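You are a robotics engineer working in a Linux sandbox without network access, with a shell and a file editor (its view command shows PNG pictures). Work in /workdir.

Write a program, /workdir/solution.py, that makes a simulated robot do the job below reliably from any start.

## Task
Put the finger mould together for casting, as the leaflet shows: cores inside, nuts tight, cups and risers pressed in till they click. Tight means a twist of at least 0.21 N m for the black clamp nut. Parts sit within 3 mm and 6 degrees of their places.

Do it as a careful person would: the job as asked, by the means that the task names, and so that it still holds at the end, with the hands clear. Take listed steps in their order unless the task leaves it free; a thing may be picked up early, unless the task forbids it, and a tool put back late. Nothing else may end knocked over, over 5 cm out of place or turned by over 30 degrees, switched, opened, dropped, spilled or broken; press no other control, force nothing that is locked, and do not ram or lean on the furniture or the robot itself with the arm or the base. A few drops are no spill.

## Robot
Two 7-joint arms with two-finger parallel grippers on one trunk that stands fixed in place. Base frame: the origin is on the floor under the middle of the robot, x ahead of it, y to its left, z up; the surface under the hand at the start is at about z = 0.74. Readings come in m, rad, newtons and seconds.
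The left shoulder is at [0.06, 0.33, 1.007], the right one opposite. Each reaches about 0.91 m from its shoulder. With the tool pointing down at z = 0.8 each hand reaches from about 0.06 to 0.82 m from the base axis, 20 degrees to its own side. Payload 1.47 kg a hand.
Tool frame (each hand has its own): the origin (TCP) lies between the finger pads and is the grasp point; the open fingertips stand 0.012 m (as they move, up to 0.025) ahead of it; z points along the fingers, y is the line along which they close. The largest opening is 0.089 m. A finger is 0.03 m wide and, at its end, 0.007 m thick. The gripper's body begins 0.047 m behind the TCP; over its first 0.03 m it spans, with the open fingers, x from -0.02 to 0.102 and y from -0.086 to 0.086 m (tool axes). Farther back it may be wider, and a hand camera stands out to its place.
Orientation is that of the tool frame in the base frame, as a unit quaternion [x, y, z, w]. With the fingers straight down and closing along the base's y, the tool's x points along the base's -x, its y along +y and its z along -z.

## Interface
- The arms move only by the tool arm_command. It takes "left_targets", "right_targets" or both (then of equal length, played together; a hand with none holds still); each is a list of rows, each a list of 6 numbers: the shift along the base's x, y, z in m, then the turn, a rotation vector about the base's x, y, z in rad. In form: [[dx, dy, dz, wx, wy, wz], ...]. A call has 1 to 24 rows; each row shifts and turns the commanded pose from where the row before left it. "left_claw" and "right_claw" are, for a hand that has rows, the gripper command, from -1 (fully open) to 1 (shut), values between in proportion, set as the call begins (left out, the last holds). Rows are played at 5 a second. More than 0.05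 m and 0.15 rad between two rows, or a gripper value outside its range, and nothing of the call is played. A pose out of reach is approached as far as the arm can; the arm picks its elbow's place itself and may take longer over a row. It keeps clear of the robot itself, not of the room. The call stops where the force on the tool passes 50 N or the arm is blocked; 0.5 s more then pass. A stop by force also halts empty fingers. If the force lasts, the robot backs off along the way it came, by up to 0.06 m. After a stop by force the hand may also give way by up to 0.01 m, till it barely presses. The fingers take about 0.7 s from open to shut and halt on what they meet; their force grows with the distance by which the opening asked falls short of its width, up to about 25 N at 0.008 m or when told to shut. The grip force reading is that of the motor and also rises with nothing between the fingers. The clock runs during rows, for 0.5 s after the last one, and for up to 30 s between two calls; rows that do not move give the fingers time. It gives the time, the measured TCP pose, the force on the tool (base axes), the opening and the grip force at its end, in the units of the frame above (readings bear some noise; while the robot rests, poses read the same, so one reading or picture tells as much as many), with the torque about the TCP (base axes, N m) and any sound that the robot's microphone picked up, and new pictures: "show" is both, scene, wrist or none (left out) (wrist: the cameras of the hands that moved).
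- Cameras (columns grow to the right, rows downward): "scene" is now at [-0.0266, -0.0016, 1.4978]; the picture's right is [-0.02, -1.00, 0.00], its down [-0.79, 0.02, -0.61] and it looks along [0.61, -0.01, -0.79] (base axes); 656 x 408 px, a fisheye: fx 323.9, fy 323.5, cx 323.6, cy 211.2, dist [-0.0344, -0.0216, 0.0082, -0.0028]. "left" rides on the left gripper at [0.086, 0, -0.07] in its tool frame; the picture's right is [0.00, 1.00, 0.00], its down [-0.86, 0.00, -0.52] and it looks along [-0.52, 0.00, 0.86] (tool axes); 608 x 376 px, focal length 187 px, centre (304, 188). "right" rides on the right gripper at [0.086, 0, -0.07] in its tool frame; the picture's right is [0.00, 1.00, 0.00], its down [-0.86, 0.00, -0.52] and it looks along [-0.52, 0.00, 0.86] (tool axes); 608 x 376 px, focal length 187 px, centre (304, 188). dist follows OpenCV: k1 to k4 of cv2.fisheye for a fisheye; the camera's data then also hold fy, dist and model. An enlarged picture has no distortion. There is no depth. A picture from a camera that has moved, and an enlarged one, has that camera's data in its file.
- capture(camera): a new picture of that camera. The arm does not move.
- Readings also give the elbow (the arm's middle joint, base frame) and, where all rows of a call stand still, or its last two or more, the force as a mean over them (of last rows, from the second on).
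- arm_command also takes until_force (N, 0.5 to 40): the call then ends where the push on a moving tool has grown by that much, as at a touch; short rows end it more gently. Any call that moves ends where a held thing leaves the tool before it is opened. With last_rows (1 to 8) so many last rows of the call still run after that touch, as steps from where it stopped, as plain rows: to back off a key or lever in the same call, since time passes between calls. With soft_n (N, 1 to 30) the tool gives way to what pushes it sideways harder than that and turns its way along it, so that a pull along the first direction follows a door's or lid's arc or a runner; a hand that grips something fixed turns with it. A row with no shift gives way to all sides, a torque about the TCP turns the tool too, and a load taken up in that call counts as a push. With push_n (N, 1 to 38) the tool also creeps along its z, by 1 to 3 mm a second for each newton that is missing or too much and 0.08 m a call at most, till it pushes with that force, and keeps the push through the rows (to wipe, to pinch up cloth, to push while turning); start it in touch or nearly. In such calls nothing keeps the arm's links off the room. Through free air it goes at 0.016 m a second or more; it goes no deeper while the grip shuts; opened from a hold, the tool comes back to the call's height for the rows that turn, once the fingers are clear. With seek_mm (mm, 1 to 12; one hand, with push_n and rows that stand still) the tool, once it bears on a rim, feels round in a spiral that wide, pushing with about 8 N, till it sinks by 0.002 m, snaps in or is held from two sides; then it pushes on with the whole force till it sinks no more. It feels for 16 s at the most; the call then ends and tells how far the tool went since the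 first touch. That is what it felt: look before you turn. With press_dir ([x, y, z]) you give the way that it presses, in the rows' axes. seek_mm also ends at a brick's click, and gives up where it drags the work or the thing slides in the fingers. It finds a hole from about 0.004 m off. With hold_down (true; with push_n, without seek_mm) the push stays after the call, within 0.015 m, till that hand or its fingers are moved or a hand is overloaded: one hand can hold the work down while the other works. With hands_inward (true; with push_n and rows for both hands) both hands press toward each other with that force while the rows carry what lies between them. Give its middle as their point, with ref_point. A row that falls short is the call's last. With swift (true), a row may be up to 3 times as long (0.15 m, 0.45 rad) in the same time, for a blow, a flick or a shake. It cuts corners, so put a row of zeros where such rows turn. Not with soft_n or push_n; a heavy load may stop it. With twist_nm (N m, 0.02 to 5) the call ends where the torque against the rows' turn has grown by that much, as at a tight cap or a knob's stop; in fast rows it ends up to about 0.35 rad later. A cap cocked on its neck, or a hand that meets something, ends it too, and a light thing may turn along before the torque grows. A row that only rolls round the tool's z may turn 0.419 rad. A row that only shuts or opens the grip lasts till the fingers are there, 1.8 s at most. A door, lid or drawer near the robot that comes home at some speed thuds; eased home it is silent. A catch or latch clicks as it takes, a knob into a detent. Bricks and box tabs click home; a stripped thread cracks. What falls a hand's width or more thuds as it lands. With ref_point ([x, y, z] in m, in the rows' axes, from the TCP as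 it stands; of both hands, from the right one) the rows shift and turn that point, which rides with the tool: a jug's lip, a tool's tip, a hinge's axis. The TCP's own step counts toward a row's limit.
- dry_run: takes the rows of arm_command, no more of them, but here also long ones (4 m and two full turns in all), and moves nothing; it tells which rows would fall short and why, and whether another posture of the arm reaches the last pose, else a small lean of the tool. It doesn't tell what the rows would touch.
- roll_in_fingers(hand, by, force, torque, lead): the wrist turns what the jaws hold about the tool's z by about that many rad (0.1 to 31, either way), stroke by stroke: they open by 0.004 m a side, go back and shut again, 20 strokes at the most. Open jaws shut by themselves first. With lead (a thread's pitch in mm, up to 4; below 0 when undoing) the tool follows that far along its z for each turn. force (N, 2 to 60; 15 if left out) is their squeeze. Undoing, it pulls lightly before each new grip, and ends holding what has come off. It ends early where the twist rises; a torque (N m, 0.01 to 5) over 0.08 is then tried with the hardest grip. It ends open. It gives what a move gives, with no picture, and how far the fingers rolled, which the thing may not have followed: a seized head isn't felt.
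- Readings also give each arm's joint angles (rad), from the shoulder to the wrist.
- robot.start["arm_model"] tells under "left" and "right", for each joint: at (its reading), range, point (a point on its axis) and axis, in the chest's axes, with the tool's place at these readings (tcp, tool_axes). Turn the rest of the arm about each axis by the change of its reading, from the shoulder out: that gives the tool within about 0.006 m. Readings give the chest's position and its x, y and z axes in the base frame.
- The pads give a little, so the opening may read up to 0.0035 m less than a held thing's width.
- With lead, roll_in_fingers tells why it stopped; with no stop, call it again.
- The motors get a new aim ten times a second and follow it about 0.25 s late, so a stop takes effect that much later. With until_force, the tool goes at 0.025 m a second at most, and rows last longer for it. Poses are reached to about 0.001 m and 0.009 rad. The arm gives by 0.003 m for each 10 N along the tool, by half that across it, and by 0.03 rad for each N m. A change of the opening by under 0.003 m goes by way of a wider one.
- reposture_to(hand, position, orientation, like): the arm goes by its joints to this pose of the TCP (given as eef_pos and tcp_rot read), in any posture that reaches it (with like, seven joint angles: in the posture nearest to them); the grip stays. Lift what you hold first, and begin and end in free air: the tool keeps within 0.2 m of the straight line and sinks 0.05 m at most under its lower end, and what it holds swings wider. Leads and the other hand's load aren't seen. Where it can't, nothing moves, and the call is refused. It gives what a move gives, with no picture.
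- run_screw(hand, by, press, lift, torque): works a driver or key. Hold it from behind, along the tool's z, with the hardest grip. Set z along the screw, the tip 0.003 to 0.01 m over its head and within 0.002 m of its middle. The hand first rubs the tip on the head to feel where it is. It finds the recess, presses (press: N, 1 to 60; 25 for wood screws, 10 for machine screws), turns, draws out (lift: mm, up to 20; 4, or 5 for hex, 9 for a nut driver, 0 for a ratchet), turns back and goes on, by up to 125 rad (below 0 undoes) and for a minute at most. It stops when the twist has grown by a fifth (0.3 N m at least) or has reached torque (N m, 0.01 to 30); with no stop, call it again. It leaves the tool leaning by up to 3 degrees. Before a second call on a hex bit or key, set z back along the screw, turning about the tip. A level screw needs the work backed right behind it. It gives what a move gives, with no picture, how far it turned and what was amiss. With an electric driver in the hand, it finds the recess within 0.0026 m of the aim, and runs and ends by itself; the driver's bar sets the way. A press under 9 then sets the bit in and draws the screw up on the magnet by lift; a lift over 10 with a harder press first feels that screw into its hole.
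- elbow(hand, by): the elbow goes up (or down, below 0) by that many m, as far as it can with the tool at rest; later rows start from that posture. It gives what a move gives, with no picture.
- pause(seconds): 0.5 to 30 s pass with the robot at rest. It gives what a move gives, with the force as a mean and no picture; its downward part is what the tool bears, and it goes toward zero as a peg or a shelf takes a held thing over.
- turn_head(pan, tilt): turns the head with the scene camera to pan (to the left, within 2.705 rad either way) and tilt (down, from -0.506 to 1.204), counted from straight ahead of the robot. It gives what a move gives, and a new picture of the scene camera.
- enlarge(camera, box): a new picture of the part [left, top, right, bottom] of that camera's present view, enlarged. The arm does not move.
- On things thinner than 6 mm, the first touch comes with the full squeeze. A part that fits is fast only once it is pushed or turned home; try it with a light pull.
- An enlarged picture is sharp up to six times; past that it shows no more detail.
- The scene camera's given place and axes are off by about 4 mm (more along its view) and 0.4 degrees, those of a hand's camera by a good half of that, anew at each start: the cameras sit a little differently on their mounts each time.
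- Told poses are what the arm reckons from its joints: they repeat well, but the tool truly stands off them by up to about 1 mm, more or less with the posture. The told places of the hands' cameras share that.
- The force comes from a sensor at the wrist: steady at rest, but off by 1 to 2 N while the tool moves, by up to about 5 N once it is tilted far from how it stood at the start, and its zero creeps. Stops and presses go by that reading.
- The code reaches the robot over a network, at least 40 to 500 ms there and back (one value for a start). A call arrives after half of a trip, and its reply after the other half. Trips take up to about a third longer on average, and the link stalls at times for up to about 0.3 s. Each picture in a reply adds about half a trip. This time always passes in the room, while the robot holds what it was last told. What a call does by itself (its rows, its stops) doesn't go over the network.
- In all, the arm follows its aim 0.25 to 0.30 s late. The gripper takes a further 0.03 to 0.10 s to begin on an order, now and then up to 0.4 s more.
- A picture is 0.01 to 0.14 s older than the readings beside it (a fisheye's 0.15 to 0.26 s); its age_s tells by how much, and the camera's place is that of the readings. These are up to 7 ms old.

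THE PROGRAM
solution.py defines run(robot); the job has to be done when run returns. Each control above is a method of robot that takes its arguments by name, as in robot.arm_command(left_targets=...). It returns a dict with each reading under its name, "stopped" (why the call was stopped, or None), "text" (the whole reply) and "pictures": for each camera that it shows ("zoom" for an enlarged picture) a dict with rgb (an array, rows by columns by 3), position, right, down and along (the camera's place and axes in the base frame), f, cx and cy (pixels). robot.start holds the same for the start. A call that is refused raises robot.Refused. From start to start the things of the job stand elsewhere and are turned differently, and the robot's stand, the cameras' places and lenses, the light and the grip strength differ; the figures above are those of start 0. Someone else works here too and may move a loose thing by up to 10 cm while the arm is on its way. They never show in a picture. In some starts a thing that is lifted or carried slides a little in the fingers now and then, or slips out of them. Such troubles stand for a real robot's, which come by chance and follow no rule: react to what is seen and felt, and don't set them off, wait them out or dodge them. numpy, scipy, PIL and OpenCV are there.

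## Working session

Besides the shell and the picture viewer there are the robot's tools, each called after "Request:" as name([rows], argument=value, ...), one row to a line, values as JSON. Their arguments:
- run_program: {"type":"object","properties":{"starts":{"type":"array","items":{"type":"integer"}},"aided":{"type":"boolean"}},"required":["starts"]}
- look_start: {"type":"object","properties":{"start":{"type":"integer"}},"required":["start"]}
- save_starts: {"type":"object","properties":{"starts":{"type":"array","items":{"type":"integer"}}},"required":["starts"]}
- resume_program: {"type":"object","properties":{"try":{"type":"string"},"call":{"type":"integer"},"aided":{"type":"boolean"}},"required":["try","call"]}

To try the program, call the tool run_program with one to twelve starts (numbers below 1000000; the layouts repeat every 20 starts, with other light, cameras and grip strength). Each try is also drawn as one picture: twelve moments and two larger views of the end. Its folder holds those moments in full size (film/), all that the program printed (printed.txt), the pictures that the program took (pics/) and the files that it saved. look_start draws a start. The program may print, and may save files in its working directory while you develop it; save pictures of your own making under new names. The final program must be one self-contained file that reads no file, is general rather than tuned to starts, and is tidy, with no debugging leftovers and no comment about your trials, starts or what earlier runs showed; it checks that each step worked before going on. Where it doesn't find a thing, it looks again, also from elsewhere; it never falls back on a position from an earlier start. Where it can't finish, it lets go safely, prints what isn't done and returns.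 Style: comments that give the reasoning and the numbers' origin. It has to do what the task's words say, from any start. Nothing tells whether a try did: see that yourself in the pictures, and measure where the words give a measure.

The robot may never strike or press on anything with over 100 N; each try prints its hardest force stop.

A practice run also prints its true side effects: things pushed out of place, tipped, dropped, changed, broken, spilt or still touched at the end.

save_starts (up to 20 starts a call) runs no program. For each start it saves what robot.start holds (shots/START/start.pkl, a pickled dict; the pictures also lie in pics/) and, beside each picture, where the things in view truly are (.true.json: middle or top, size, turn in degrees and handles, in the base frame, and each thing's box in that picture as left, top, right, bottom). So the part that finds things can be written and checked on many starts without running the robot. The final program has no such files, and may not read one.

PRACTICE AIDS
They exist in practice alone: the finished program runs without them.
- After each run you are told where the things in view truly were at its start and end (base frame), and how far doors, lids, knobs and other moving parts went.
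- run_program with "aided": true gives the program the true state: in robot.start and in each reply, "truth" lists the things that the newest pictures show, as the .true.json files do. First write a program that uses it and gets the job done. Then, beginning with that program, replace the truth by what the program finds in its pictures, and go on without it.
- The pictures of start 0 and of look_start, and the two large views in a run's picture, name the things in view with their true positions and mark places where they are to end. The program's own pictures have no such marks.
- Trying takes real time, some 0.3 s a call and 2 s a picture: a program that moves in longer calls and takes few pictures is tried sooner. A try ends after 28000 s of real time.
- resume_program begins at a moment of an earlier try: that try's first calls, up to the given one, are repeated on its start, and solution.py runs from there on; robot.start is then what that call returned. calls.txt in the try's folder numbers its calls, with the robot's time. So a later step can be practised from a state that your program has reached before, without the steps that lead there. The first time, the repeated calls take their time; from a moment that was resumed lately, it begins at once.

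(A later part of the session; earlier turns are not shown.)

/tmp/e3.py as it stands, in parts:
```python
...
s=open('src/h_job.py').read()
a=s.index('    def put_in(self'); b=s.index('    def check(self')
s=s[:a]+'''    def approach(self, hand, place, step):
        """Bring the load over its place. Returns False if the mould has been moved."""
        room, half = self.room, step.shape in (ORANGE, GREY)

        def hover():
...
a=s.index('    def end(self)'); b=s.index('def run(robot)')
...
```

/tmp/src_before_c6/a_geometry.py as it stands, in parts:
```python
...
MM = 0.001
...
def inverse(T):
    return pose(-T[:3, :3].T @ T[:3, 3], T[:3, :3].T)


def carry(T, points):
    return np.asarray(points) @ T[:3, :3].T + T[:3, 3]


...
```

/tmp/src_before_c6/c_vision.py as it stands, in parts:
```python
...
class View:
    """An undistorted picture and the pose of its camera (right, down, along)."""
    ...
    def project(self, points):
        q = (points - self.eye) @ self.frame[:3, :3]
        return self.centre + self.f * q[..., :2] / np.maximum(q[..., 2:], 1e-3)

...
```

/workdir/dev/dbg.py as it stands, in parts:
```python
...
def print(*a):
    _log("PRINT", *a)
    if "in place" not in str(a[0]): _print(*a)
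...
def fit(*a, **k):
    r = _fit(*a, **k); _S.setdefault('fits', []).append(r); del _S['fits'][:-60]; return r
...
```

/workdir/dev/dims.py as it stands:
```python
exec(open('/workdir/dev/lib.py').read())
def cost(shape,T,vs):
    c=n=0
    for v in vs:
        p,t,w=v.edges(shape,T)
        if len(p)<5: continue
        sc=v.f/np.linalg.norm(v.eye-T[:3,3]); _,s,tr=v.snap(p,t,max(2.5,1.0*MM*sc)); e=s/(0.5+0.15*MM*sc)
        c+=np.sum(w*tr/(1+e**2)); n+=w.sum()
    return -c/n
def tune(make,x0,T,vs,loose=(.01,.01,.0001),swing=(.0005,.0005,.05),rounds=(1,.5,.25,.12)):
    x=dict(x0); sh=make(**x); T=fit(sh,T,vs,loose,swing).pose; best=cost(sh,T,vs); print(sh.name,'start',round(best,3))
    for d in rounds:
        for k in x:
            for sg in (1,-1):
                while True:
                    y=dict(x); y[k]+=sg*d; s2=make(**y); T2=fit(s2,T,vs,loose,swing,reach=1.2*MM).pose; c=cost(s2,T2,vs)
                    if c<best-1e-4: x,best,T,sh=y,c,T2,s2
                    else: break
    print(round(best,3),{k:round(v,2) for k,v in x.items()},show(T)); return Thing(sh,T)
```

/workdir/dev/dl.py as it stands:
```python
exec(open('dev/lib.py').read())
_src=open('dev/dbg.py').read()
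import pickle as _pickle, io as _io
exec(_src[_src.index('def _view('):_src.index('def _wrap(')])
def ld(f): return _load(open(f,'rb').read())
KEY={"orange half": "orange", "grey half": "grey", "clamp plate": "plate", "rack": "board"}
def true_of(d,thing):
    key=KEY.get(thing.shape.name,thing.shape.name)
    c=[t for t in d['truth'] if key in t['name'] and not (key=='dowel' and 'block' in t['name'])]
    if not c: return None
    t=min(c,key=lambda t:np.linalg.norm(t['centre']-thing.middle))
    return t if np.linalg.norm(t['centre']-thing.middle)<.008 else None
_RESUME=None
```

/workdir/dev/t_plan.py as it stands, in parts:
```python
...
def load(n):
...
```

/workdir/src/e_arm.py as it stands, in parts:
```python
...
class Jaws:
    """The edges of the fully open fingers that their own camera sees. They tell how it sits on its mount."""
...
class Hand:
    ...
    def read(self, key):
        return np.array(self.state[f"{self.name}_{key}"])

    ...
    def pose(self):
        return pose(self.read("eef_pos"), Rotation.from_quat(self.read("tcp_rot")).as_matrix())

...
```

```bash
cd /workdir; cat dev/lg.sh; W=190 sh dev/lg.sh 023_start21 0 170
```

```text
# lg.sh run [from call] [to call]: the log, short
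awk -v a=${2:-0} -v b=${3:-99999} '{n=substr($2,2)+0; if(n>=a&&n<=b)print}' runs/$1/log.txt | grep -v "force on the tool changed\|it sank and bears again.*heard None\|ADVANCE\|is in place" | sed -e 's/\(left\|right\) joints allow.*went since the first touch/seek/; s/stopped in row 2 .*//; s/  */ /g; s/\[ /[/g; s/ z \[-\?0.0, -\?0.0, -\?1.0\]//' | cut -c1-${W:-170}
 0 c0 PLAN {'orange half': 0, 'cup': 2}
 0 c1 calibrate left True [1.73 2.14 -0.6 ]
 0 c2 calibrate right False [0.1 0.04 0.03]
 8 c5 calibrate right False [0.08 -0.54 -0.31]
 17 c16 stock cpu 30 rack:0.84 dowel block:0.90 clutter:1.00 clutter:1.00 clutter:1.00 leaflet:1.00 clamp plate:1.00 orange half:0.96 grey half:0.98 riser:0.79 nut:0.77 riser:0.77 nut:0.75 r
 54 c18 match grey half 0.68 [507.8 356.8 739.9] yaw -110.3 z [0.001, 0.0, 1.0] moved [-0.26 2.47 -0.07] true[0.77 0.8 -0.07]
 57 c20 match orange half 0.95 [334.1 331.3 740.2] yaw -88.8 z [0.001, -0.001, 1.0] moved [-0.65 0.89 0.18] true[0.13 0.32 0.18]
 60 c22 match clamp plate 0.99 [483.1 109.9 740.3] yaw -89.4 z [-0.001, -0.003, 1.0] moved [1.33 3.33 0.26] true[0.05 0.8 0.26]
 63 c24 match dowel block 0.67 [292.4 105.5 740.3] yaw 89.9 z [-0.001, -0.001, 1.0] moved [1.35 1.41 0.32] 
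 67 c26 match rack 0.86 [389.8 -159.4 739.6] yaw 0.4 z [-0.004, -0.001, 1.0] moved [5.24 2.48 -0.32] 
 67 c26 stand [4.99 -3.19 -1.5 ] [-3.05 -2.38 8.47]
 72 c30 roll [5.27, 3.19, 4.63, 2.98]
 72 c30 seen core 0.81 [499.1 -181.3 767.4] yaw 97.6 z [0.002, -0.009, 1.0] moved [0.12 -0.56 0.66] true[2.09 0.66 1.62]
 79 c34 roll [4.94, 2.58, 2.67, 2.84, 2.09, 3.01, 4.45, 2.65, 2.83, 3.11, 2.43, 3.37]
 79 c34 seen core 0.77 [354.1 -310.4 750.8] yaw -15.8 z [-0.039, -0.049, 0.998] moved [-4.47 1.72 5.07] true[1.06 -0.49 0.99]
 100 c41 roll [5.48, 3.68, 4.55, 3.93]
 100 c41 seen core 0.87 [635.5 -184.7 751.7] yaw -16.2 z [-0.02, 0.022, 1.0] moved [3. -0.65 5.52] true[4.49 0.4 5.93]
 106 c43 match clamp plate 0.62 [480. 110.7 740.4] yaw -89.2 z [0.002, -0.0, 1.0] moved [-2.97 0.76 0.35] true[-2.9 1.66 0.35]
 106 c43 TAKE orange half [334.1 331.3 740.2] yaw -88.8 z [0.001, -0.001, 1.0]
 112 c48 match orange half 0.61 [335.1 332.9 740.5] yaw -89.1 z [0.001, -0.0, 1.0] moved [1.02 1.6 0.31] true[1.15 1.92 0.49]
 112 c48 seen orange half 0.96 [332.6 335.6 746.1] yaw -89.0 z [0.001, -0.005, 1.0] moved [-1.57 4.23 5.89] true[-1.44 4.55 6.07]
 118 c53 . empty, z 779.7 short [0.6 -0.27 7.74] F [0.4 0.1 0.5]
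 121 c55 PRINT orange half: the fingers didn't close on it
 132 c66 stock cpu 26 rack:0.86 dowel block:0.67 clutter:1.00 clutter:1.00 clutter:1.00 clutter:1.00 clutter:1.00 leaflet:1.00 clamp plate:1.00 orange half:0.96 grey half:0.68 riser:0.79 nut
 132 c66 HUNT orange half
 167 c69 match orange half 0.96 [334.8 332.5 740.3] yaw -88.8 z [0.001, -0.001, 1.0] moved [-0.24 -0.05 0.25] true[-0.23 0.52 0.25]
 167 c69 seen orange half 0.96 [334.7 332.5 740. ] yaw -88.8 moved [-0.33 -0.05 0. ] true[-0.32 0.52 0. ]
 177 c72 match clamp plate 0.68 [479.9 110.8 740.3] yaw -89.3 z [0.002, -0.001, 1.0] moved [-0.12 0.07 0.26] true[-3.08 1.73 0.26]
 177 c72 TAKE orange half [334.7 332.5 740. ] yaw -88.8
 181 c76 match orange half 0.57 [336.1 333.7 740.1] yaw -89.0 moved [1.41 1.18 0.06] true[1.09 1.7 0.06]
 181 c76 seen orange half 0.96 [333.4 336.5 745.9] yaw -89.0 z [-0.0, -0.005, 1.0] moved [-1.31 3.9 5.9 ] true[-1.63 4.42 5.9 ]
 187 c81 . empty, z 779.8 short [0.01 0.06 8.01] F [0.6 0.2 0.3]
 190 c83 PRINT orange half: the fingers didn't close on it
 200 c94 stock cpu 45 rack:0.86 dowel block:0.67 clutter:1.00 clutter:1.00 clutter:1.00 clutter:1.00 clutter:1.00 leaflet:1.00 clamp plate:1.00 orange half:0.96 grey half:0.68 riser:0.79 nut
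 200 c94 HUNT orange half
 237 c97 match orange half 0.95 [334.8 333.9 740.4] yaw -88.8 z [0.001, -0.001, 1.0] moved [-0.51 0.06 0.42] true[-0.19 0.93 0.42]
 237 c97 seen orange half 0.95 [334.7 333.9 740. ] yaw -88.8 moved [-0.65 0.06 0. ] true[-0.34 0.94 0. ]
 242 c99 match clamp plate 0.98 [484.3 110.2 740.5] yaw -89.4 z [-0.002, -0.003, 1.0] moved [4.38 -0.73 0.46] true[1.23 1.05 0.46]
 242 c99 TAKE orange half [334.7 333.9 740. ] yaw -88.8
 246 c103 match orange half 0.93 [336.2 334. 740.2] yaw -88.8 z [-0.001, 0.0, 1.0] moved [1.58 0.1 0.24] true[1.24 1.03 0.24]
 246 c103 seen orange half 0.93 [336.2 334. 740. ] yaw -88.8 moved [1.58 0.1 0. ] true[1.24 1.03 0. ]
 254 c110 took left F [0. 0.6 -2.3] grip 1 open 0.038 cpu 0.2
 254 c110 PUT IN cost 0.4 tool [483.5 195.1 776.3] yaw -89.4
 257 c111 PRINT FORCED DROP orange half row 7/12 at [0.348, 0.307, 0.834]
 259 c113 PRINT orange half: the orange half has left the fingers
 265 c123 stock cpu 26 rack:0.86 dowel block:0.67 clutter:1.00 clutter:1.00 clutter:1.00 clutter:1.00 clutter:1.00 leaflet:1.00 clamp plate:1.00 orange half:0.55 grey half:0.68 riser:0.77 nu
 265 c123 HUNT orange half
 299 c125 match orange half 0.47 [353.6 220.5 740. ] yaw -77.5 moved [-8.79 -2.88 -0.02] true[-2.42 1.55 -14.02]
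 299 c125 seen orange half 0.90 [356.8 219.1 754.1] yaw -77.2 z [-0.107, 0.099, 0.989] moved [-6.4 -3.56 13.98] true[-0.03 0.87 -0.02]
 310 c128 match clamp plate 0.45 [481.1 114.2 740.1] yaw -89.4 z [-0.002, 0.001, 1.0] moved [-3.32 4.03 0.1 ] true[-2.02 5.18 0.1 ]
 313 c130 TAKE orange half [356.8 219.1 754.1] yaw -77.2 z [-0.107, 0.099, 0.989]
 317 c134 match orange half 0.96 [353.6 222.6 759.1] yaw -77.5 z [-0.107, 0.101, 0.989] moved [-3.18 3.51 5.03] true[-3.21 4.38 5.02]
 317 c134 seen orange half 0.96 [353.6 222.6 759.1] yaw -77.5 z [-0.107, 0.101, 0.989] moved [-3.18 3.51 5.03] true[-3.21 4.38 5.02]
 327 c141 took right F [0.6 0.1 -1.2] grip 0 open 0.038 cpu 0.2
 327 c141 PUT IN cost 0.1 tool [481.2 28. 776.3] yaw 90.4
 329 c143 match clamp plate 0.77 [488.4 109. 740. ] yaw -89.7 z [0.0, -0.003, 1.0] moved [7.81 -4.02 0.05] true[5.42 -0.06 0.05]
 332 c145 in hand 0.70 shift [-1.81 -0.37 2.11] turn [7.47 24.23 -10.53] open 0.038 true[-0.97 2.66 5.99]
 336 c147 lower short 60.5 off [0.33 0.46] F [0.4 -0.4 -1.2] M [-0.12 0.07 0. ] [-0.07 0.06 0.03]
 354 c148 . seek: [0.0027, -0.0004, -0.0002]
 370 c149 . seek: [0.0033, -0.0002, 0.0]
 370 c149 PRINT the orange half stopped 60.0 mm short of home
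 374 c152 match clamp plate 0.85 [488.5 108.9 740.2] yaw -89.7 z [0.002, -0.001, 1.0] moved [0.17 -0.22 0.2 ] true[5.57 -0.17 0.2 ]
 378 c154 in hand 0.73 shift [-0.11 -0.33 0.45] turn [-7.55 11.19 13.38] open 0.038 true[-0.55 2.53 4.09]
 381 c156 lower short 59.7 off [-0.1 0.04] F [0.6 0.1 -1. ] M [-0.15 0.11 0. ] [-0.09 0.07 -0.01]
 399 c157 . seek: [0.0029, -0.0001, -0.0001]
 416 c158 . seek: [0.0029, -0.0006, 0.0]
 416 c158 PRINT the orange half stopped 59.5 mm short of home
 420 c161 match clamp plate 0.77 [488.4 108.9 740.1] yaw -89.8 z [-0.0, -0.002, 1.0] moved [0.02 -0.17 0.08] true[5.43 -0.12 0.08]
 423 c163 in hand 0.85 shift [0.18 -0.57 -0.82] turn [4.69 20.55 -7.26] open 0.038 true[-1.2 2.38 5.56]
 427 c165 lower short 60.4 off [-0.07 -0.16] F [0.6 -0.1 -0.9] M [-0.11 0.05 0. ] [-0.09 0.09 -0.01]
 441 c166 . seek: [-0.0055, 0.0027, -0.0162] 
 450 c167 . seek: [-0.0009, -0.0006, -0.04] 
 File "solution.py", line 2438, in run
 try: _run(robot)
 ~~~~^^^^^^^
 File "solution.py", line 2285, in run
 job.do(step)
 ~~~~~~^^^^^^
 File "solution.py", line 2460, in _do2
 try: _do(job, step)
 ~~~^^^^^^^^^^^
 File "solution.py", line 1886, in do
 self.advance(step)
 ~~~~~~~~~~~~^^^^^^
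 File "solution.py", line 2467, in _adv3
 if _S['t'] > 2500: raise RuntimeError("debug time cap")
 ^^^^^^^^^^^^^^^^^^^^^^^^^^^^^^^^^^^^
RuntimeError: debug time cap
```

View /workdir/runs/023_start21/film.png

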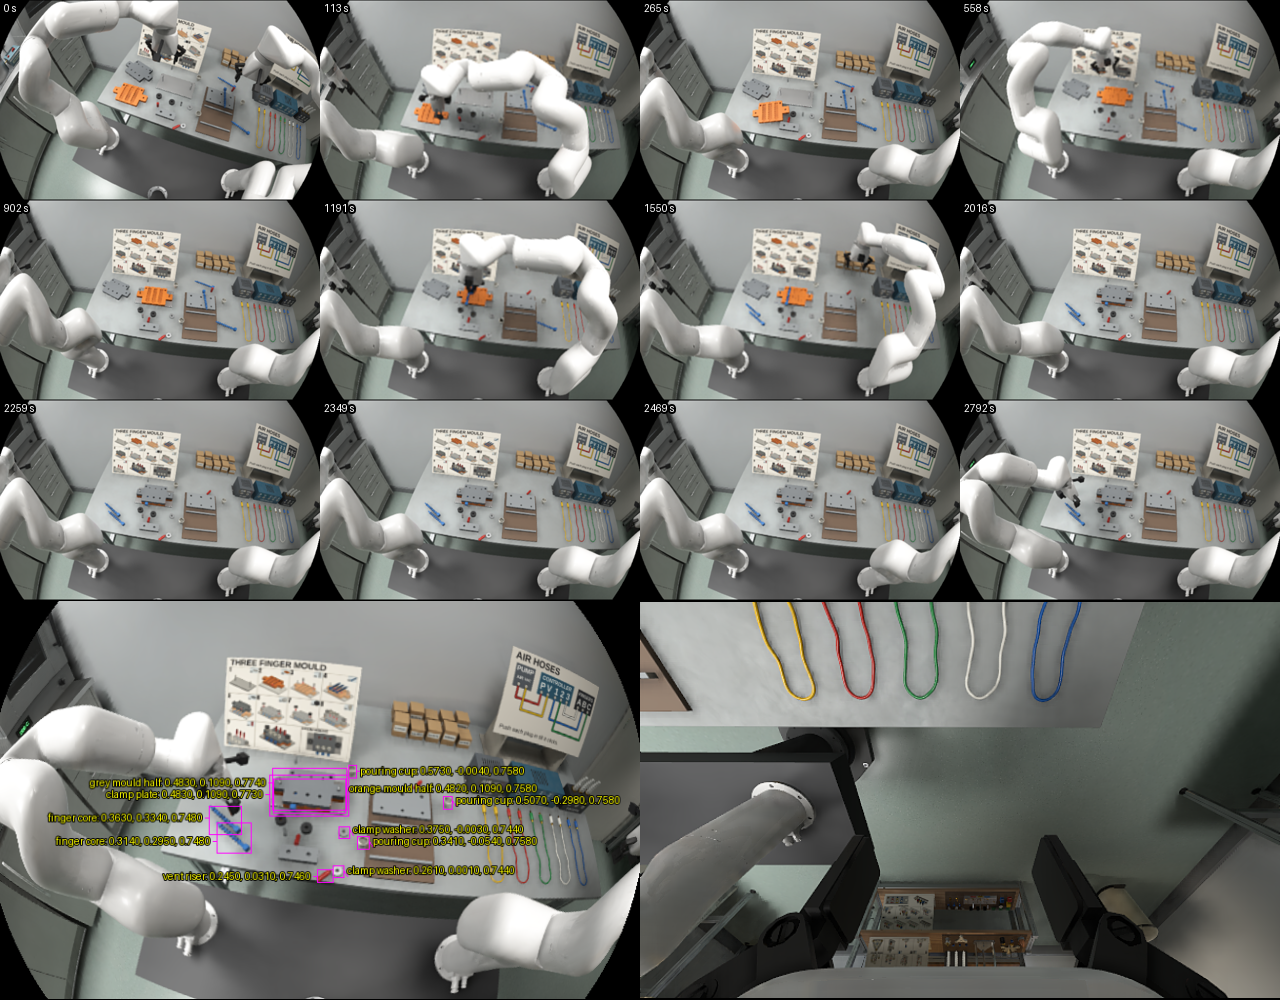

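```bash
cd /workdir; grep -h calibrate runs/02*/log.txt | awk '{print $4,$5,$6,$7,$8,$9}' | tr '\n' ';'; ls runs/023_start21/pics | head -14 | tr '\n' ' '; cat dev/t_jaw.py | head -20; sed -n 1,203p src/c_vision.py
```

```text
left True [-2.56 1.45 -0.27] ;right True [0.26 2.25 1.85] ;left True [-0.58 2.05 3.27] ;right True [-1.28 -0.28 -5.98] ;left True [-1.2 -0.42 0.82] ;right True [ 0.67 0.45 -3.48];left True [ 0.62 3.75 -1.7;right True [ 1.3 -0.99 0.95];left True [-1.43 0.17 1.66] ;right True [ 1.34 0.64 -3.22];left True [ 0.97 1.11 -0.71];right True [-2.27 -0.84 2.21] ;left True [ 1.11 2.64 -3.37];right True [-2. -1.09 2.1 ];left True [-1.83 -0.5 -1.2 ];right True [-0.65 0.01 5.56] ;left True [ 1.73 2.14 -0.6;right False [0.1 0.04 0.03] ;right False [ 0.08 -0.54 -0.31];left True [-0.7 -0.71 -5.48] ;right True [ 1.66 1.11 -0.74];left True [-0.67 0.15 0.52] ;right True [-1.68 -0.66 0.74] ;left True [-0.73 -1.3 -4.51] ;right True [-0.09 -0.54 -1.45] ;000_left.json 000_left.png 000_right.json 000_right.png 000_scene.json 000_scene.png 001_zoom.json 001_zoom.png 002_zoom.json 002_zoom.png 006_zoom.json 006_zoom.png 010_scene.json 010_scene.png exec(open('dev/dims.py').read())
L=pickle.load(open('runs/007_start0/log.pkl','rb'))
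class Wires:
    def __init__(self, lines):
        ends=np.array(lines,float)*MM; ends=np.vstack([ends,ends*[1,-1,1]])
        self.points=np.vstack([np.linspace(a,b,12) for a,b in ends]); self.tangents=np.repeat(unit(ends[:,1]-ends[:,0]),12,0)
        self.middle=self.points.mean(0); self.radius=.05
    def outline(self,eye): return self.points,self.tangents,np.ones(len(self.points))
lines=np.array([[(-11,44.4,11.4),(12,44.4,11.4)],[(-14.5,44.4,8),(-14.5,44.4,-22)],[(15.5,51.4,9),(15.5,51.4,-4)],[(13,47.5,11.5),(13,50.3,11.5)],[(7,57.9,1),(7,57.9,-20)]])
S0=pickle.load(open('shots/0/start.pkl','rb'))
def tcp(s,h): return pose(s[h+'_eef_pos'],Rotation.from_quat(s[h+'_tcp_rot']).as_matrix())
data=[(View(L[0]['pic'],mount0('right')),pose(L[0]['p'],L[0]['R']))]+[(View(S0['pictures'][h],mount0(h)),tcp(S0,h)) for h in('left','right')]
def resid(W,v,T,reach):
    n,s,t=v.snap(carry(T,W.points),W.tangents@T[:3,:3].T,reach); return n,s,t
for it,reach in enumerate((8,4,2,2)):
    W=Wires(lines); v,T=data[0]; n,s,t=resid(W,v,T,reach); P=carry(T,W.points); uv=v.project(P)
    pull=np.stack([np.sum((v.project(P+1e-5*T[:3,k])-uv)*n,1) for k in range(3)],1)/1e-2
    for i in range(len(lines)):
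        ax=[2,0,0,2,1][i]; A=[];b=[]
        for side in (0,1):


# ---------------------------------------------------------------------------
# Seeing: a shape is first matched roughly on a level plane, then its pose is
# fitted to the edges in one or more pictures.
# ---------------------------------------------------------------------------

# Sideways clearances by which grasps are ranked: from a close fit up to ample room.
MARGINS = np.array([0, 1.5, 3, 6, 11]) * MM


def disc(radius):
    reach = np.arange(-int(radius), int(radius) + 1)
    return (np.hypot(*np.meshgrid(reach, reach)) <= radius + 0.01).astype(np.uint8)


def lookup(image, uv):
    uv = np.asarray(uv, np.float32)
    return cv2.remap(image, uv[..., 0], uv[..., 1], cv2.INTER_LINEAR)


def slopes(rgb, blur):
    """Each colour's slope along the columns and rows, as a share of the brightness there."""
    smooth = cv2.GaussianBlur(rgb.astype(np.float32), (0, 0), blur)
    level = cv2.blur(smooth.mean(2), (9, 9))[..., None] + 25
    # Soft shadows and shading have slopes too; taking off the wider mean leaves the sharp ones.
    sharp = smooth - 0.8 * cv2.GaussianBlur(smooth, (0, 0), 3 * blur + 1)
    return [cv2.Sobel(sharp, cv2.CV_32F, dx, 1 - dx, scale=1 / 8) / level for dx in (1, 0)]


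class View:
    """An undistorted picture and the pose of its camera (right, down, along)."""

    def __init__(self, picture, stand=np.eye(4), blinds=()):
        axes = Rotation.from_matrix(np.array([picture[k] for k in ("right", "down", "along")]).T).as_matrix()
        self.told = pose(picture["position"], axes)
        self.frame = stand @ self.told
        self.rgb, self.f = picture["rgb"], picture["f"]
        self.centre = np.array([picture["cx"], picture["cy"]]) - 0.5
        self.size = np.array(self.rgb.shape[1::-1])
        self.blinds = list(blinds)

    @cached_property
    def slopes(self):
        return slopes(self.rgb, 1.0)

    @cached_property
    def faint(self):
        """The slope that the picture's grain alone reaches."""
        return max(0.004, 3 * np.median(np.linalg.norm(self.slopes[0][::3, ::3], axis=2)))

    @property
    def eye(self):
        return self.frame[:3, 3]

    def project(self, points):
        q = (points - self.eye) @ self.frame[:3, :3]
        return self.centre + self.f * q[..., :2] / np.maximum(q[..., 2:], 1e-3)

    def on_plane(self, uv, height):
        rays = np.c_[(uv - self.centre) / self.f, np.ones(len(uv))] @ self.frame[:3, :3].T
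        return self.eye + rays * (height - self.eye[2]) / rays[:, 2:]

    def holds(self, uv, margin=4):
        return np.all((uv > margin) & (uv < self.size - 1 - margin), -1)

    def hidden(self, points, others=()):
        """Whether the camera's own fingers or other things hide these points."""
        hidden = np.zeros(len(points), bool)
        for thing in [*self.blinds, *others]:
            back = inverse(thing.pose)
            hidden |= thing.shape.hides(carry(back, points), carry(back, self.eye))
        return hidden

    def edges(self, shape, T, others=()):
        points, tangents, weight = shape.outline(carry(inverse(T), self.eye))
        points, tangents = carry(T, points), tangents @ T[:3, :3].T
        seen = self.holds(self.project(points)) & ~self.hidden(points, others)
        return points[seen], tangents[seen], weight[seen]

    def snap(self, points, tangents, reach):
        """For each model point the likeliest edge across it: normals, shifts (px), trust (0 to 1)."""
        uv = self.project(points)
        along = unit(self.project(points + 0.1 * MM * tangents) - uv)
        normal = along[:, ::-1] * [1, -1]
        step = 0.5 if reach < 8 else 1.0
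        s = np.arange(-np.ceil(reach / step) - 1, np.ceil(reach / step) + 2) * step
        spots = uv[:, None] + normal[:, None] * s[:, None]
        du, dv = (sum(lookup(g, spots + k * along[:, None]) for k in (-1.5, 0, 1.5)) / 3 for g in self.slopes)
        across = np.linalg.norm(du * normal[:, :1, None] + dv * normal[:, 1:, None], axis=2)
        lengthwise = np.linalg.norm(du * along[:, :1, None] + dv * along[:, 1:, None], axis=2)
        left, mid, right = across[:, :-2], across[:, 1:-1], across[:, 2:]
        strength = np.maximum(mid - 1.5 * lengthwise[:, 1:-1], 0) * ((mid >= left) & (mid > right))
        # Sharpening leaves weak echoes beside a strong edge; they must not count as edges.
        strength *= mid > 0.4 * ndimage.maximum_filter1d(mid, int(9 / step), axis=1)
        trust = strength ** 2 / (strength ** 2 + (1.5 * self.faint) ** 2)
        best = np.argmax(trust * strength ** 0.2 * np.exp(-(s[1:-1] / reach) ** 2), 1)
        a, b, c, trust = (v[np.arange(len(uv)), best] for v in (left, mid, right, trust))
        shift = s[1:-1][best] + step * np.clip(0.5 * (c - a) / np.maximum(2 * b - a - c, 1e-9), -1, 1)
        return normal, shift, trust


class Thing:
    """A shape at a pose, and the share of its edges that the pictures bear out. As long as it has only
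    been seen from afar, eye tells from where: its place is least sure along that line."""

    def __init__(self, shape, T, score=1.0, eye=None):
        self.shape, self.pose, self.score, self.eye = shape, T, score, eye

    @property
    def middle(self):
        return carry(self.pose, self.shape.middle)

    @property
    def corners(self):
        return carry(self.pose, np.vstack([solid.corners for solid in self.shape.solids]))

    @property
    def skin(self):
        return carry(self.pose, self.shape.skin)

    @cached_property
    def roofs(self):
        """The first cell of a 1 mm grid, and the heights of its top on that grid for each of the MARGINS."""
        def cells(points, spare):
            return (np.round(points[:, :2].min(0) / MM - spare).astype(int), np.round(points[:, :2].max(0) / MM + spare).astype(int))

        first, last = cells(self.corners, MARGINS[-1] / MM + 3)
        top = np.zeros(last - first, np.float32)
        for solid in self.shape.solids:
            low, high = cells(carry(self.pose, solid.corners), 2)
            feet = np.moveaxis(np.mgrid[low[0]:high[0], low[1]:high[1], :1][..., 0], 0, -1) * MM
            patch = top[tuple(map(slice, low - first, high - first))]
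            patch[:] = np.maximum(patch, solid.roof(carry(inverse(self.pose), feet), self.pose[2, :3]))
        return first, [cv2.dilate(top, disc(margin / MM)) for margin in MARGINS]


class Terrain:
    """The height of the table and of what stands on it, as a map with 1 mm cells."""
    FIRST, SIZE = np.array([0, -800]), np.array([1000, 1700])

    def __init__(self, things):
        self.things, self.maps = things, {}

    def map(self, level):
        if level not in self.maps:
            self.maps[level] = np.full(self.SIZE, TABLE, np.float32)
            for first, roofs in (thing.roofs for thing in self.things):
                first = first - self.FIRST
                low, high = np.clip([first, first + roofs[level].shape], 0, self.SIZE)
                if np.all(high > low):
                    patch = self.maps[level][tuple(map(slice, low, high))]
                    patch[:] = np.maximum(patch, roofs[level][tuple(map(slice, low - first, high - first))])
        return self.maps[level]

    def under(self, points, level=0):
        """The height under each point, with all things grown sideways by MARGINS[level]."""
        i, j = (np.clip(points[..., k] / MM + 0.5 - self.FIRST[k], 0, self.SIZE[k] - 1).astype(int) for k in (0, 1))
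        return self.map(level)[i, j]


def fit(shape, start, views, loose, swing, reach=3 * MM, axes=np.eye(3), pivot=None, others=(), prior=None):
    """Fit a pose to the edges. loose (m) and swing (rad) tell how far, along and about the given
    axes, it may stray from the prior; reach is how far off the start's edges may be."""
    prior = start if prior is None else prior
    pivot = shape.middle if pivot is None else pivot
    stiff = np.zeros((6, 6))
    stiff[:3, :3] = axes.T / (np.ones(3) * loose)[:, None]
    stiff[3:, 3:] = axes.T / (np.ones(3) * swing)[:, None]
    scales = [v.f / np.linalg.norm(v.eye - carry(start, shape.middle)) for v in views]
    T = start
    for stage in reach * np.array([1, 0.7, 0.45, 0.25, 0.12, 0]):
        about = carry(T, pivot)
        rows, shifts, weights, widths, shown = [], [], [], [], []
        for view, scale in zip(views, scales):
            points, tangents, weight = view.edges(shape, T, others)
            if len(points) < 8:
                continue
            width = max(stage * scale, 1.5, 0.4 * MM * scale)
            normal, shift, trust = view.snap(points, tangents, width)
            uv = view.project(points)
            pull = np.stack([np.sum((view.project(points + 1e-5 * e) - uv) * normal, 1) for e in np.eye(3)], 1) / 1e-5
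            # Edges err together (blur, bevels), so a picture counts as 20 readings of 0.1 mm + 0.3 px.
            noise = 0.3 + 0.1 * MM * scale
            rows.append(np.hstack([pull, np.cross(points - about, pull)]) / noise)
            shifts.append(shift / noise)
            weights.append(weight * trust * min(1, 20 / weight.sum()))
            widths.append(np.full(len(points), 0.4 * width / noise))
            close = np.abs(shift) < 1.0 + 0.25 * MM * scale
            shown.append([np.sum(weight * np.minimum(1, 1.4 * trust) * close), weight.sum()])
        if not rows:
            return Thing(shape, start, 0.0)
        J, r, w, c = np.vstack(rows), *map(np.concatenate, (shifts, weights, widths))
        stray = np.r_[about - carry(prior, pivot), rotvec(T[:3, :3] @ prior[:3, :3].T)]
        x = np.zeros(6)
        for tighten in (2, 1.4, 1, 1):
            W = J.T * (w / (1 + ((r - J @ x) / (c * tighten)) ** 2) ** 2)
            # A little damping keeps a weakly seen direction from leaping.
            damping = np.diag([1 / reach] * 3 + [shape.radius / reach] * 3) ** 2
            x = np.linalg.solve(W @ J + stiff.T @ stiff + damping, W @ r - stiff.T @ stiff @ stray)
        T = shifted(turned(T, x[3:], about), x[:3])
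    matched, total = np.sum(shown, 0)
    return Thing(shape, T, matched / total)
```

```bash
cd /workdir; cat > dev/t_cal.py <<'E'
exec(open('dev/dl.py').read())
def pic(j):
    d=json.load(open(j)); d={k:np.array(v) if isinstance(v,list) else v for k,v in d.items()}; d['rgb']=cv2.imread(j[:-5]+'.png')[...,::-1].copy(); return d
S0=pickle.load(open('shots/0/start.pkl','rb'))
def tcp(s,h): return pose(s[h+'_eef_pos'],Rotation.from_quat(s[h+'_tcp_rot']).as_matrix())
told=inverse(tcp(S0,'left'))@View(S0['pictures']['left']).told
if __name__=='__main__':
  ims=[]
  for k in (2,6):
    v=View(pic(f'runs/023_start21/pics/{k:03d}_zoom.json')); tool=v.told@inverse(told); J=Jaws(); T=tool
    for reach in (6*MM,2*MM):
        j=fit(J,T,[v],0.004,0.006,reach,pivot=told[:3,3],prior=tool); T=j.pose; print(k,j.score,(inverse(told)@inverse(T)@v.frame)[:3,3]*1000,v.faint)
    im=v.rgb.copy(); im=(255*(im/255)**.6).astype(np.uint8)
    for q in v.project(carry(T,J.points)): cv2.circle(im,(int(q[0]*16),int(q[1]*16)),14,(0,255,0),-1,cv2.LINE_AA,4)
    ims.append(im)
  cv2.imwrite('pics/a.png',cv2.resize(np.vstack(ims),None,fx=1.5,fy=1.5)[...,::-1])
E
python3 dev/t_cal.py
```

```text
2 0.9916666666666667 [1.746 1.432 4.482] 0.013471287
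2 0.9916666666666667 [1.747 1.422 4.485] 0.013471287
6 0.6837764426615637 [-0.623  0.325 -0.273] 0.020463236
6 0.682973897630384 [-0.614  0.299 -0.24 ] 0.020463236
```

View /workdir/pics/a.png

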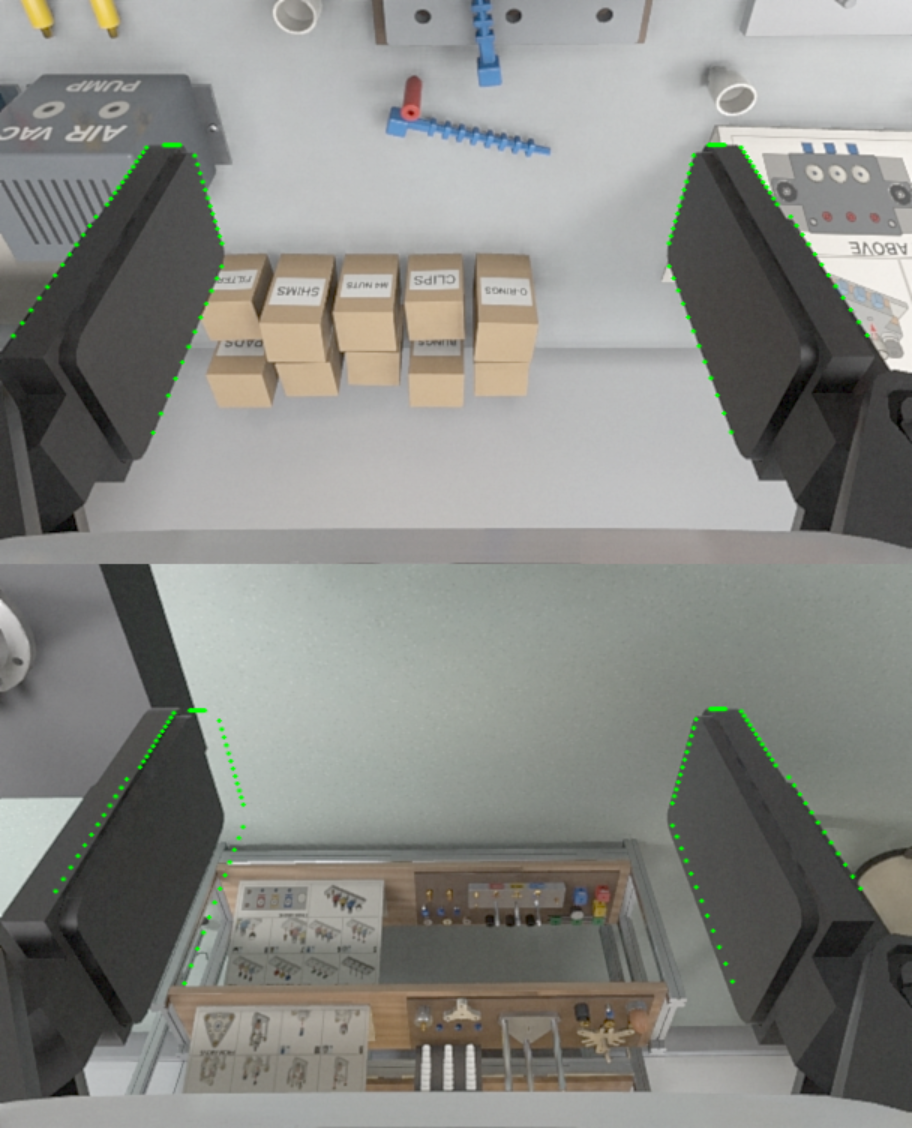

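```bash
cd /workdir; grep -n "FORCED\|STEP FAILED" runs/023_start24/log.txt runs/023_start29/log.txt runs/023_start30/log.txt | cut -c1-150; W=170 sh dev/lg.sh 023_start30 40 175 | grep -v "stock\|roll"
```

```text
runs/023_start24/log.txt:40:   170 c86    PRINT FORCED DROP dowel row 5/10 at [0.585, 0.082, 0.836]
runs/023_start24/log.txt:161:   827 c360 PRINT STEP FAILED dowel the right hand fell short of its aim
runs/023_start24/log.txt:325:  1616 c658   PRINT FORCED DROP riser row 6/11 at [0.586, 0.058, 0.858]
runs/023_start29/log.txt:82:   371 c176   PRINT FORCED DROP core row 9/21 at [0.397, -0.138, 0.836]
runs/023_start29/log.txt:105:   472 c229   PRINT FORCED DROP grey half row 12/19 at [0.397, -0.025, 0.858]
runs/023_start29/log.txt:167:   874 c383 PRINT STEP FAILED grey half none is to be seen
runs/023_start30/log.txt:34:   173 c82    PRINT FORCED DROP orange half row 7/13 at [0.42, 0.346, 0.834]
runs/023_start30/log.txt:201:  1144 c419   PRINT FORCED DROP cup row 11/19 at [0.512, -0.022, 0.883]
runs/023_start30/log.txt:386:  2186 c812 PRINT STEP FAILED cup no hand can get at it
 100 c42 match clamp plate 0.96 [524.7 104.2 739.7] yaw -90.1 z [0.001, -0.002, 1.0] moved [-0.19 -1.05 -0.27] true[-0.22 -0.85 -0.27]
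 100 c42 TAKE orange half [384. 370.8 740. ] yaw -94.2 z [-0.001, 0.0, 1.0]
 103 c46 match orange half 0.96 [384.1 369.8 740.2] yaw -94.1 z [-0.001, -0.001, 1.0] moved [0.16 -0.98 0.25] true[0.11 -1.18 0.21]
 103 c46 seen orange half 0.96 [384.1 369.8 740. ] yaw -94.1 moved [0.16 -0.98 0.04] true[0.11 -1.19 0. ]
 113 c54 PRINT orange half: the fingers didn't close on it
 122 c65 HUNT orange half
 154 c68 match orange half 0.96 [448.9 373.7 739.9] yaw -96.6 z [0.0, 0.002, 1.0] moved [-0.26 0.65 -0.06] true[-0.09 0.72 -0.06]
 154 c68 seen orange half 0.96 [448.9 373.7 740. ] yaw -96.6 moved [-0.24 0.65 0. ] true[-0.07 0.72 0. ]
 159 c70 match clamp plate 1.00 [525.2 106. 740.3] yaw -90.1 z [0.001, -0.001, 1.0] moved [0.46 1.74 0.27] true[0.2 0.95 0.27]
 159 c70 TAKE orange half [448.9 373.7 740. ] yaw -96.6
 162 c74 match orange half 0.98 [449.4 373.8 740.5] yaw -96.8 z [0.0, 0.002, 1.0] moved [0.43 0.13 0.52] true[0.37 0.84 0.52]
 162 c74 seen orange half 0.98 [449.4 373.9 740. ] yaw -96.8 moved [0.43 0.14 0. ] true[0.37 0.86 0. ]
 170 c81 took left F [0.1 0.2 -1.7] grip 1 open 0.038 cpu 0.2
 170 c81 PUT IN cost 0.1 tool [525.3 191. 776.3] yaw -90.1
 173 c82 PRINT FORCED DROP orange half row 7/13 at [0.42, 0.346, 0.834]
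 175 c84 PRINT orange half: the orange half has left the fingers
 181 c94 HUNT orange half
 216 c96 match orange half 0.38 [410.5 252.5 740. ] yaw 82.5 moved [-6.61 -0.73 -0.04] true[-0.53 1.46 -15.04]
 216 c96 seen orange half 0.82 [412. 250.1 755.2] yaw 81.6 z [-0.098, 0.145, 0.985] moved [-5.83 -1.97 15.12] true[0.24 0.21 0.12]
 230 c100 match clamp plate 0.99 [524.4 105. 740.2] yaw -90.0 z [0.001, -0.004, 1.0] moved [-0.71 -1.11 0.19] true[-0.55 -0.11 0.19]
 230 c100 TAKE orange half [412. 250.1 755.2] yaw 81.6 z [-0.098, 0.145, 0.985]
 237 c105 match orange half 0.81 [412. 248.2 755. ] yaw 81.7 z [-0.098, 0.144, 0.985] moved [0.02 -1.83 -0.28] true[0.26 -1.62 -0.16]
 237 c105 seen orange half 0.98 [380.4 256.8 844.5] yaw 90.3 z [-0.793, 0.003, 0.609] moved [-37.22 5.65 86.26] true[-36.98 5.86 86.37]
 237 c105 PRINT orange half: no hand can get at it
 247 c116 HUNT orange half
 282 c118 match orange half 0.38 [410.1 252.2 739.9] yaw 82.5 moved [-6.98 -0.98 -0.06] true[-0.91 1.19 -15.06]
 282 c118 seen orange half 0.83 [411.8 249.8 755.2] yaw 81.7 z [-0.096, 0.146, 0.985] moved [-6.03 -2.16 15.03] true[0.04 0. 0.03]
 297 c123 match clamp plate 0.98 [524.7 104.9 739.7] yaw -90.0 z [0.001, -0.003, 1.0] moved [0.32 -0.21 -0.34] true[-0.26 -0.2 -0.34]
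 297 c123 TAKE orange half [411.8 249.8 755.2] yaw 81.7 z [-0.096, 0.146, 0.985]
 304 c128 match orange half 0.81 [411.8 248.1 754.7] yaw 81.7 z [-0.096, 0.142, 0.985] moved [-0.01 -1.78 -0.43] true[0.04 -1.78 -0.4 ]
 304 c128 seen orange half 0.98 [379.1 255.3 844.3] yaw 91.1 z [-0.796, 0.004, 0.605] moved [-38.34 4.28 86.15] true[-38.29 4.28 86.18]
 304 c128 PRINT orange half: no hand can get at it
 314 c139 HUNT orange half
 349 c141 match orange half 0.43 [410.4 253.5 740. ] yaw -96.8 moved [-12.38 -0.55 -0.01] true[-0.57 2.54 -15.01]
 349 c141 seen orange half 0.96 [412.1 249.8 755.2] yaw -98.3 z [-0.096, 0.148, 0.984] moved [-11.46 -3.08 15.07] true[0.34 0.01 0.07]
 362 c145 match clamp plate 0.96 [524.2 104.1 739.1] yaw -90.0 z [0.003, -0.002, 1.0] moved [-0.38 -0.89 -0.86] true[-0.67 -1.01 -0.86]
 362 c145 TAKE orange half [412.1 249.8 755.2] yaw -98.3 z [-0.096, 0.148, 0.984]
 366 c150 match orange half 0.95 [411.7 248.1 754.6] yaw -98.3 z [-0.095, 0.142, 0.985] moved [-0.37 -1.72 -0.62] true[-0.03 -1.71 -0.55]
 366 c150 seen orange half 0.95 [411.7 248.1 754.6] yaw -98.3 z [-0.095, 0.142, 0.985] moved [-0.37 -1.72 -0.62] true[-0.03 -1.71 -0.55]
 376 c158 took right F [0.2 -0.5 -1.6] grip 0 open 0.038 cpu 0.3
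 376 c158 PUT IN cost 0.1 tool [524.2 19.1 776.3] yaw 90.0
 378 c160 match clamp plate 0.91 [524.6 103.8 739.6] yaw -90.2 z [0.001, 0.002, 1.0] moved [0.38 -0.21 -0.37] true[-0.38 -1.15 -0.37]
 381 c162 in hand 0.88 shift [0.7 0.03 -0.04] turn [-0.11 2.08 1.5 ] open 0.038 true[-0.44 -1.22 -0.68]
 389 c165 lower short -0.6 off [0.02 0.39] F [-0.3 -0.7 0.2] M [-0.1 0.02 0. ] [0.02 0.02 -0.01]
 402 c171 . empty, z 789.9 short [0.28 -0.36 0.4 ] F [-0.5 -1.3 2.5]
 412 c175 . empty, z 789.9 short [-0.26 0.14 0.4 ] F [-0.6 -0.5 1.8]
```

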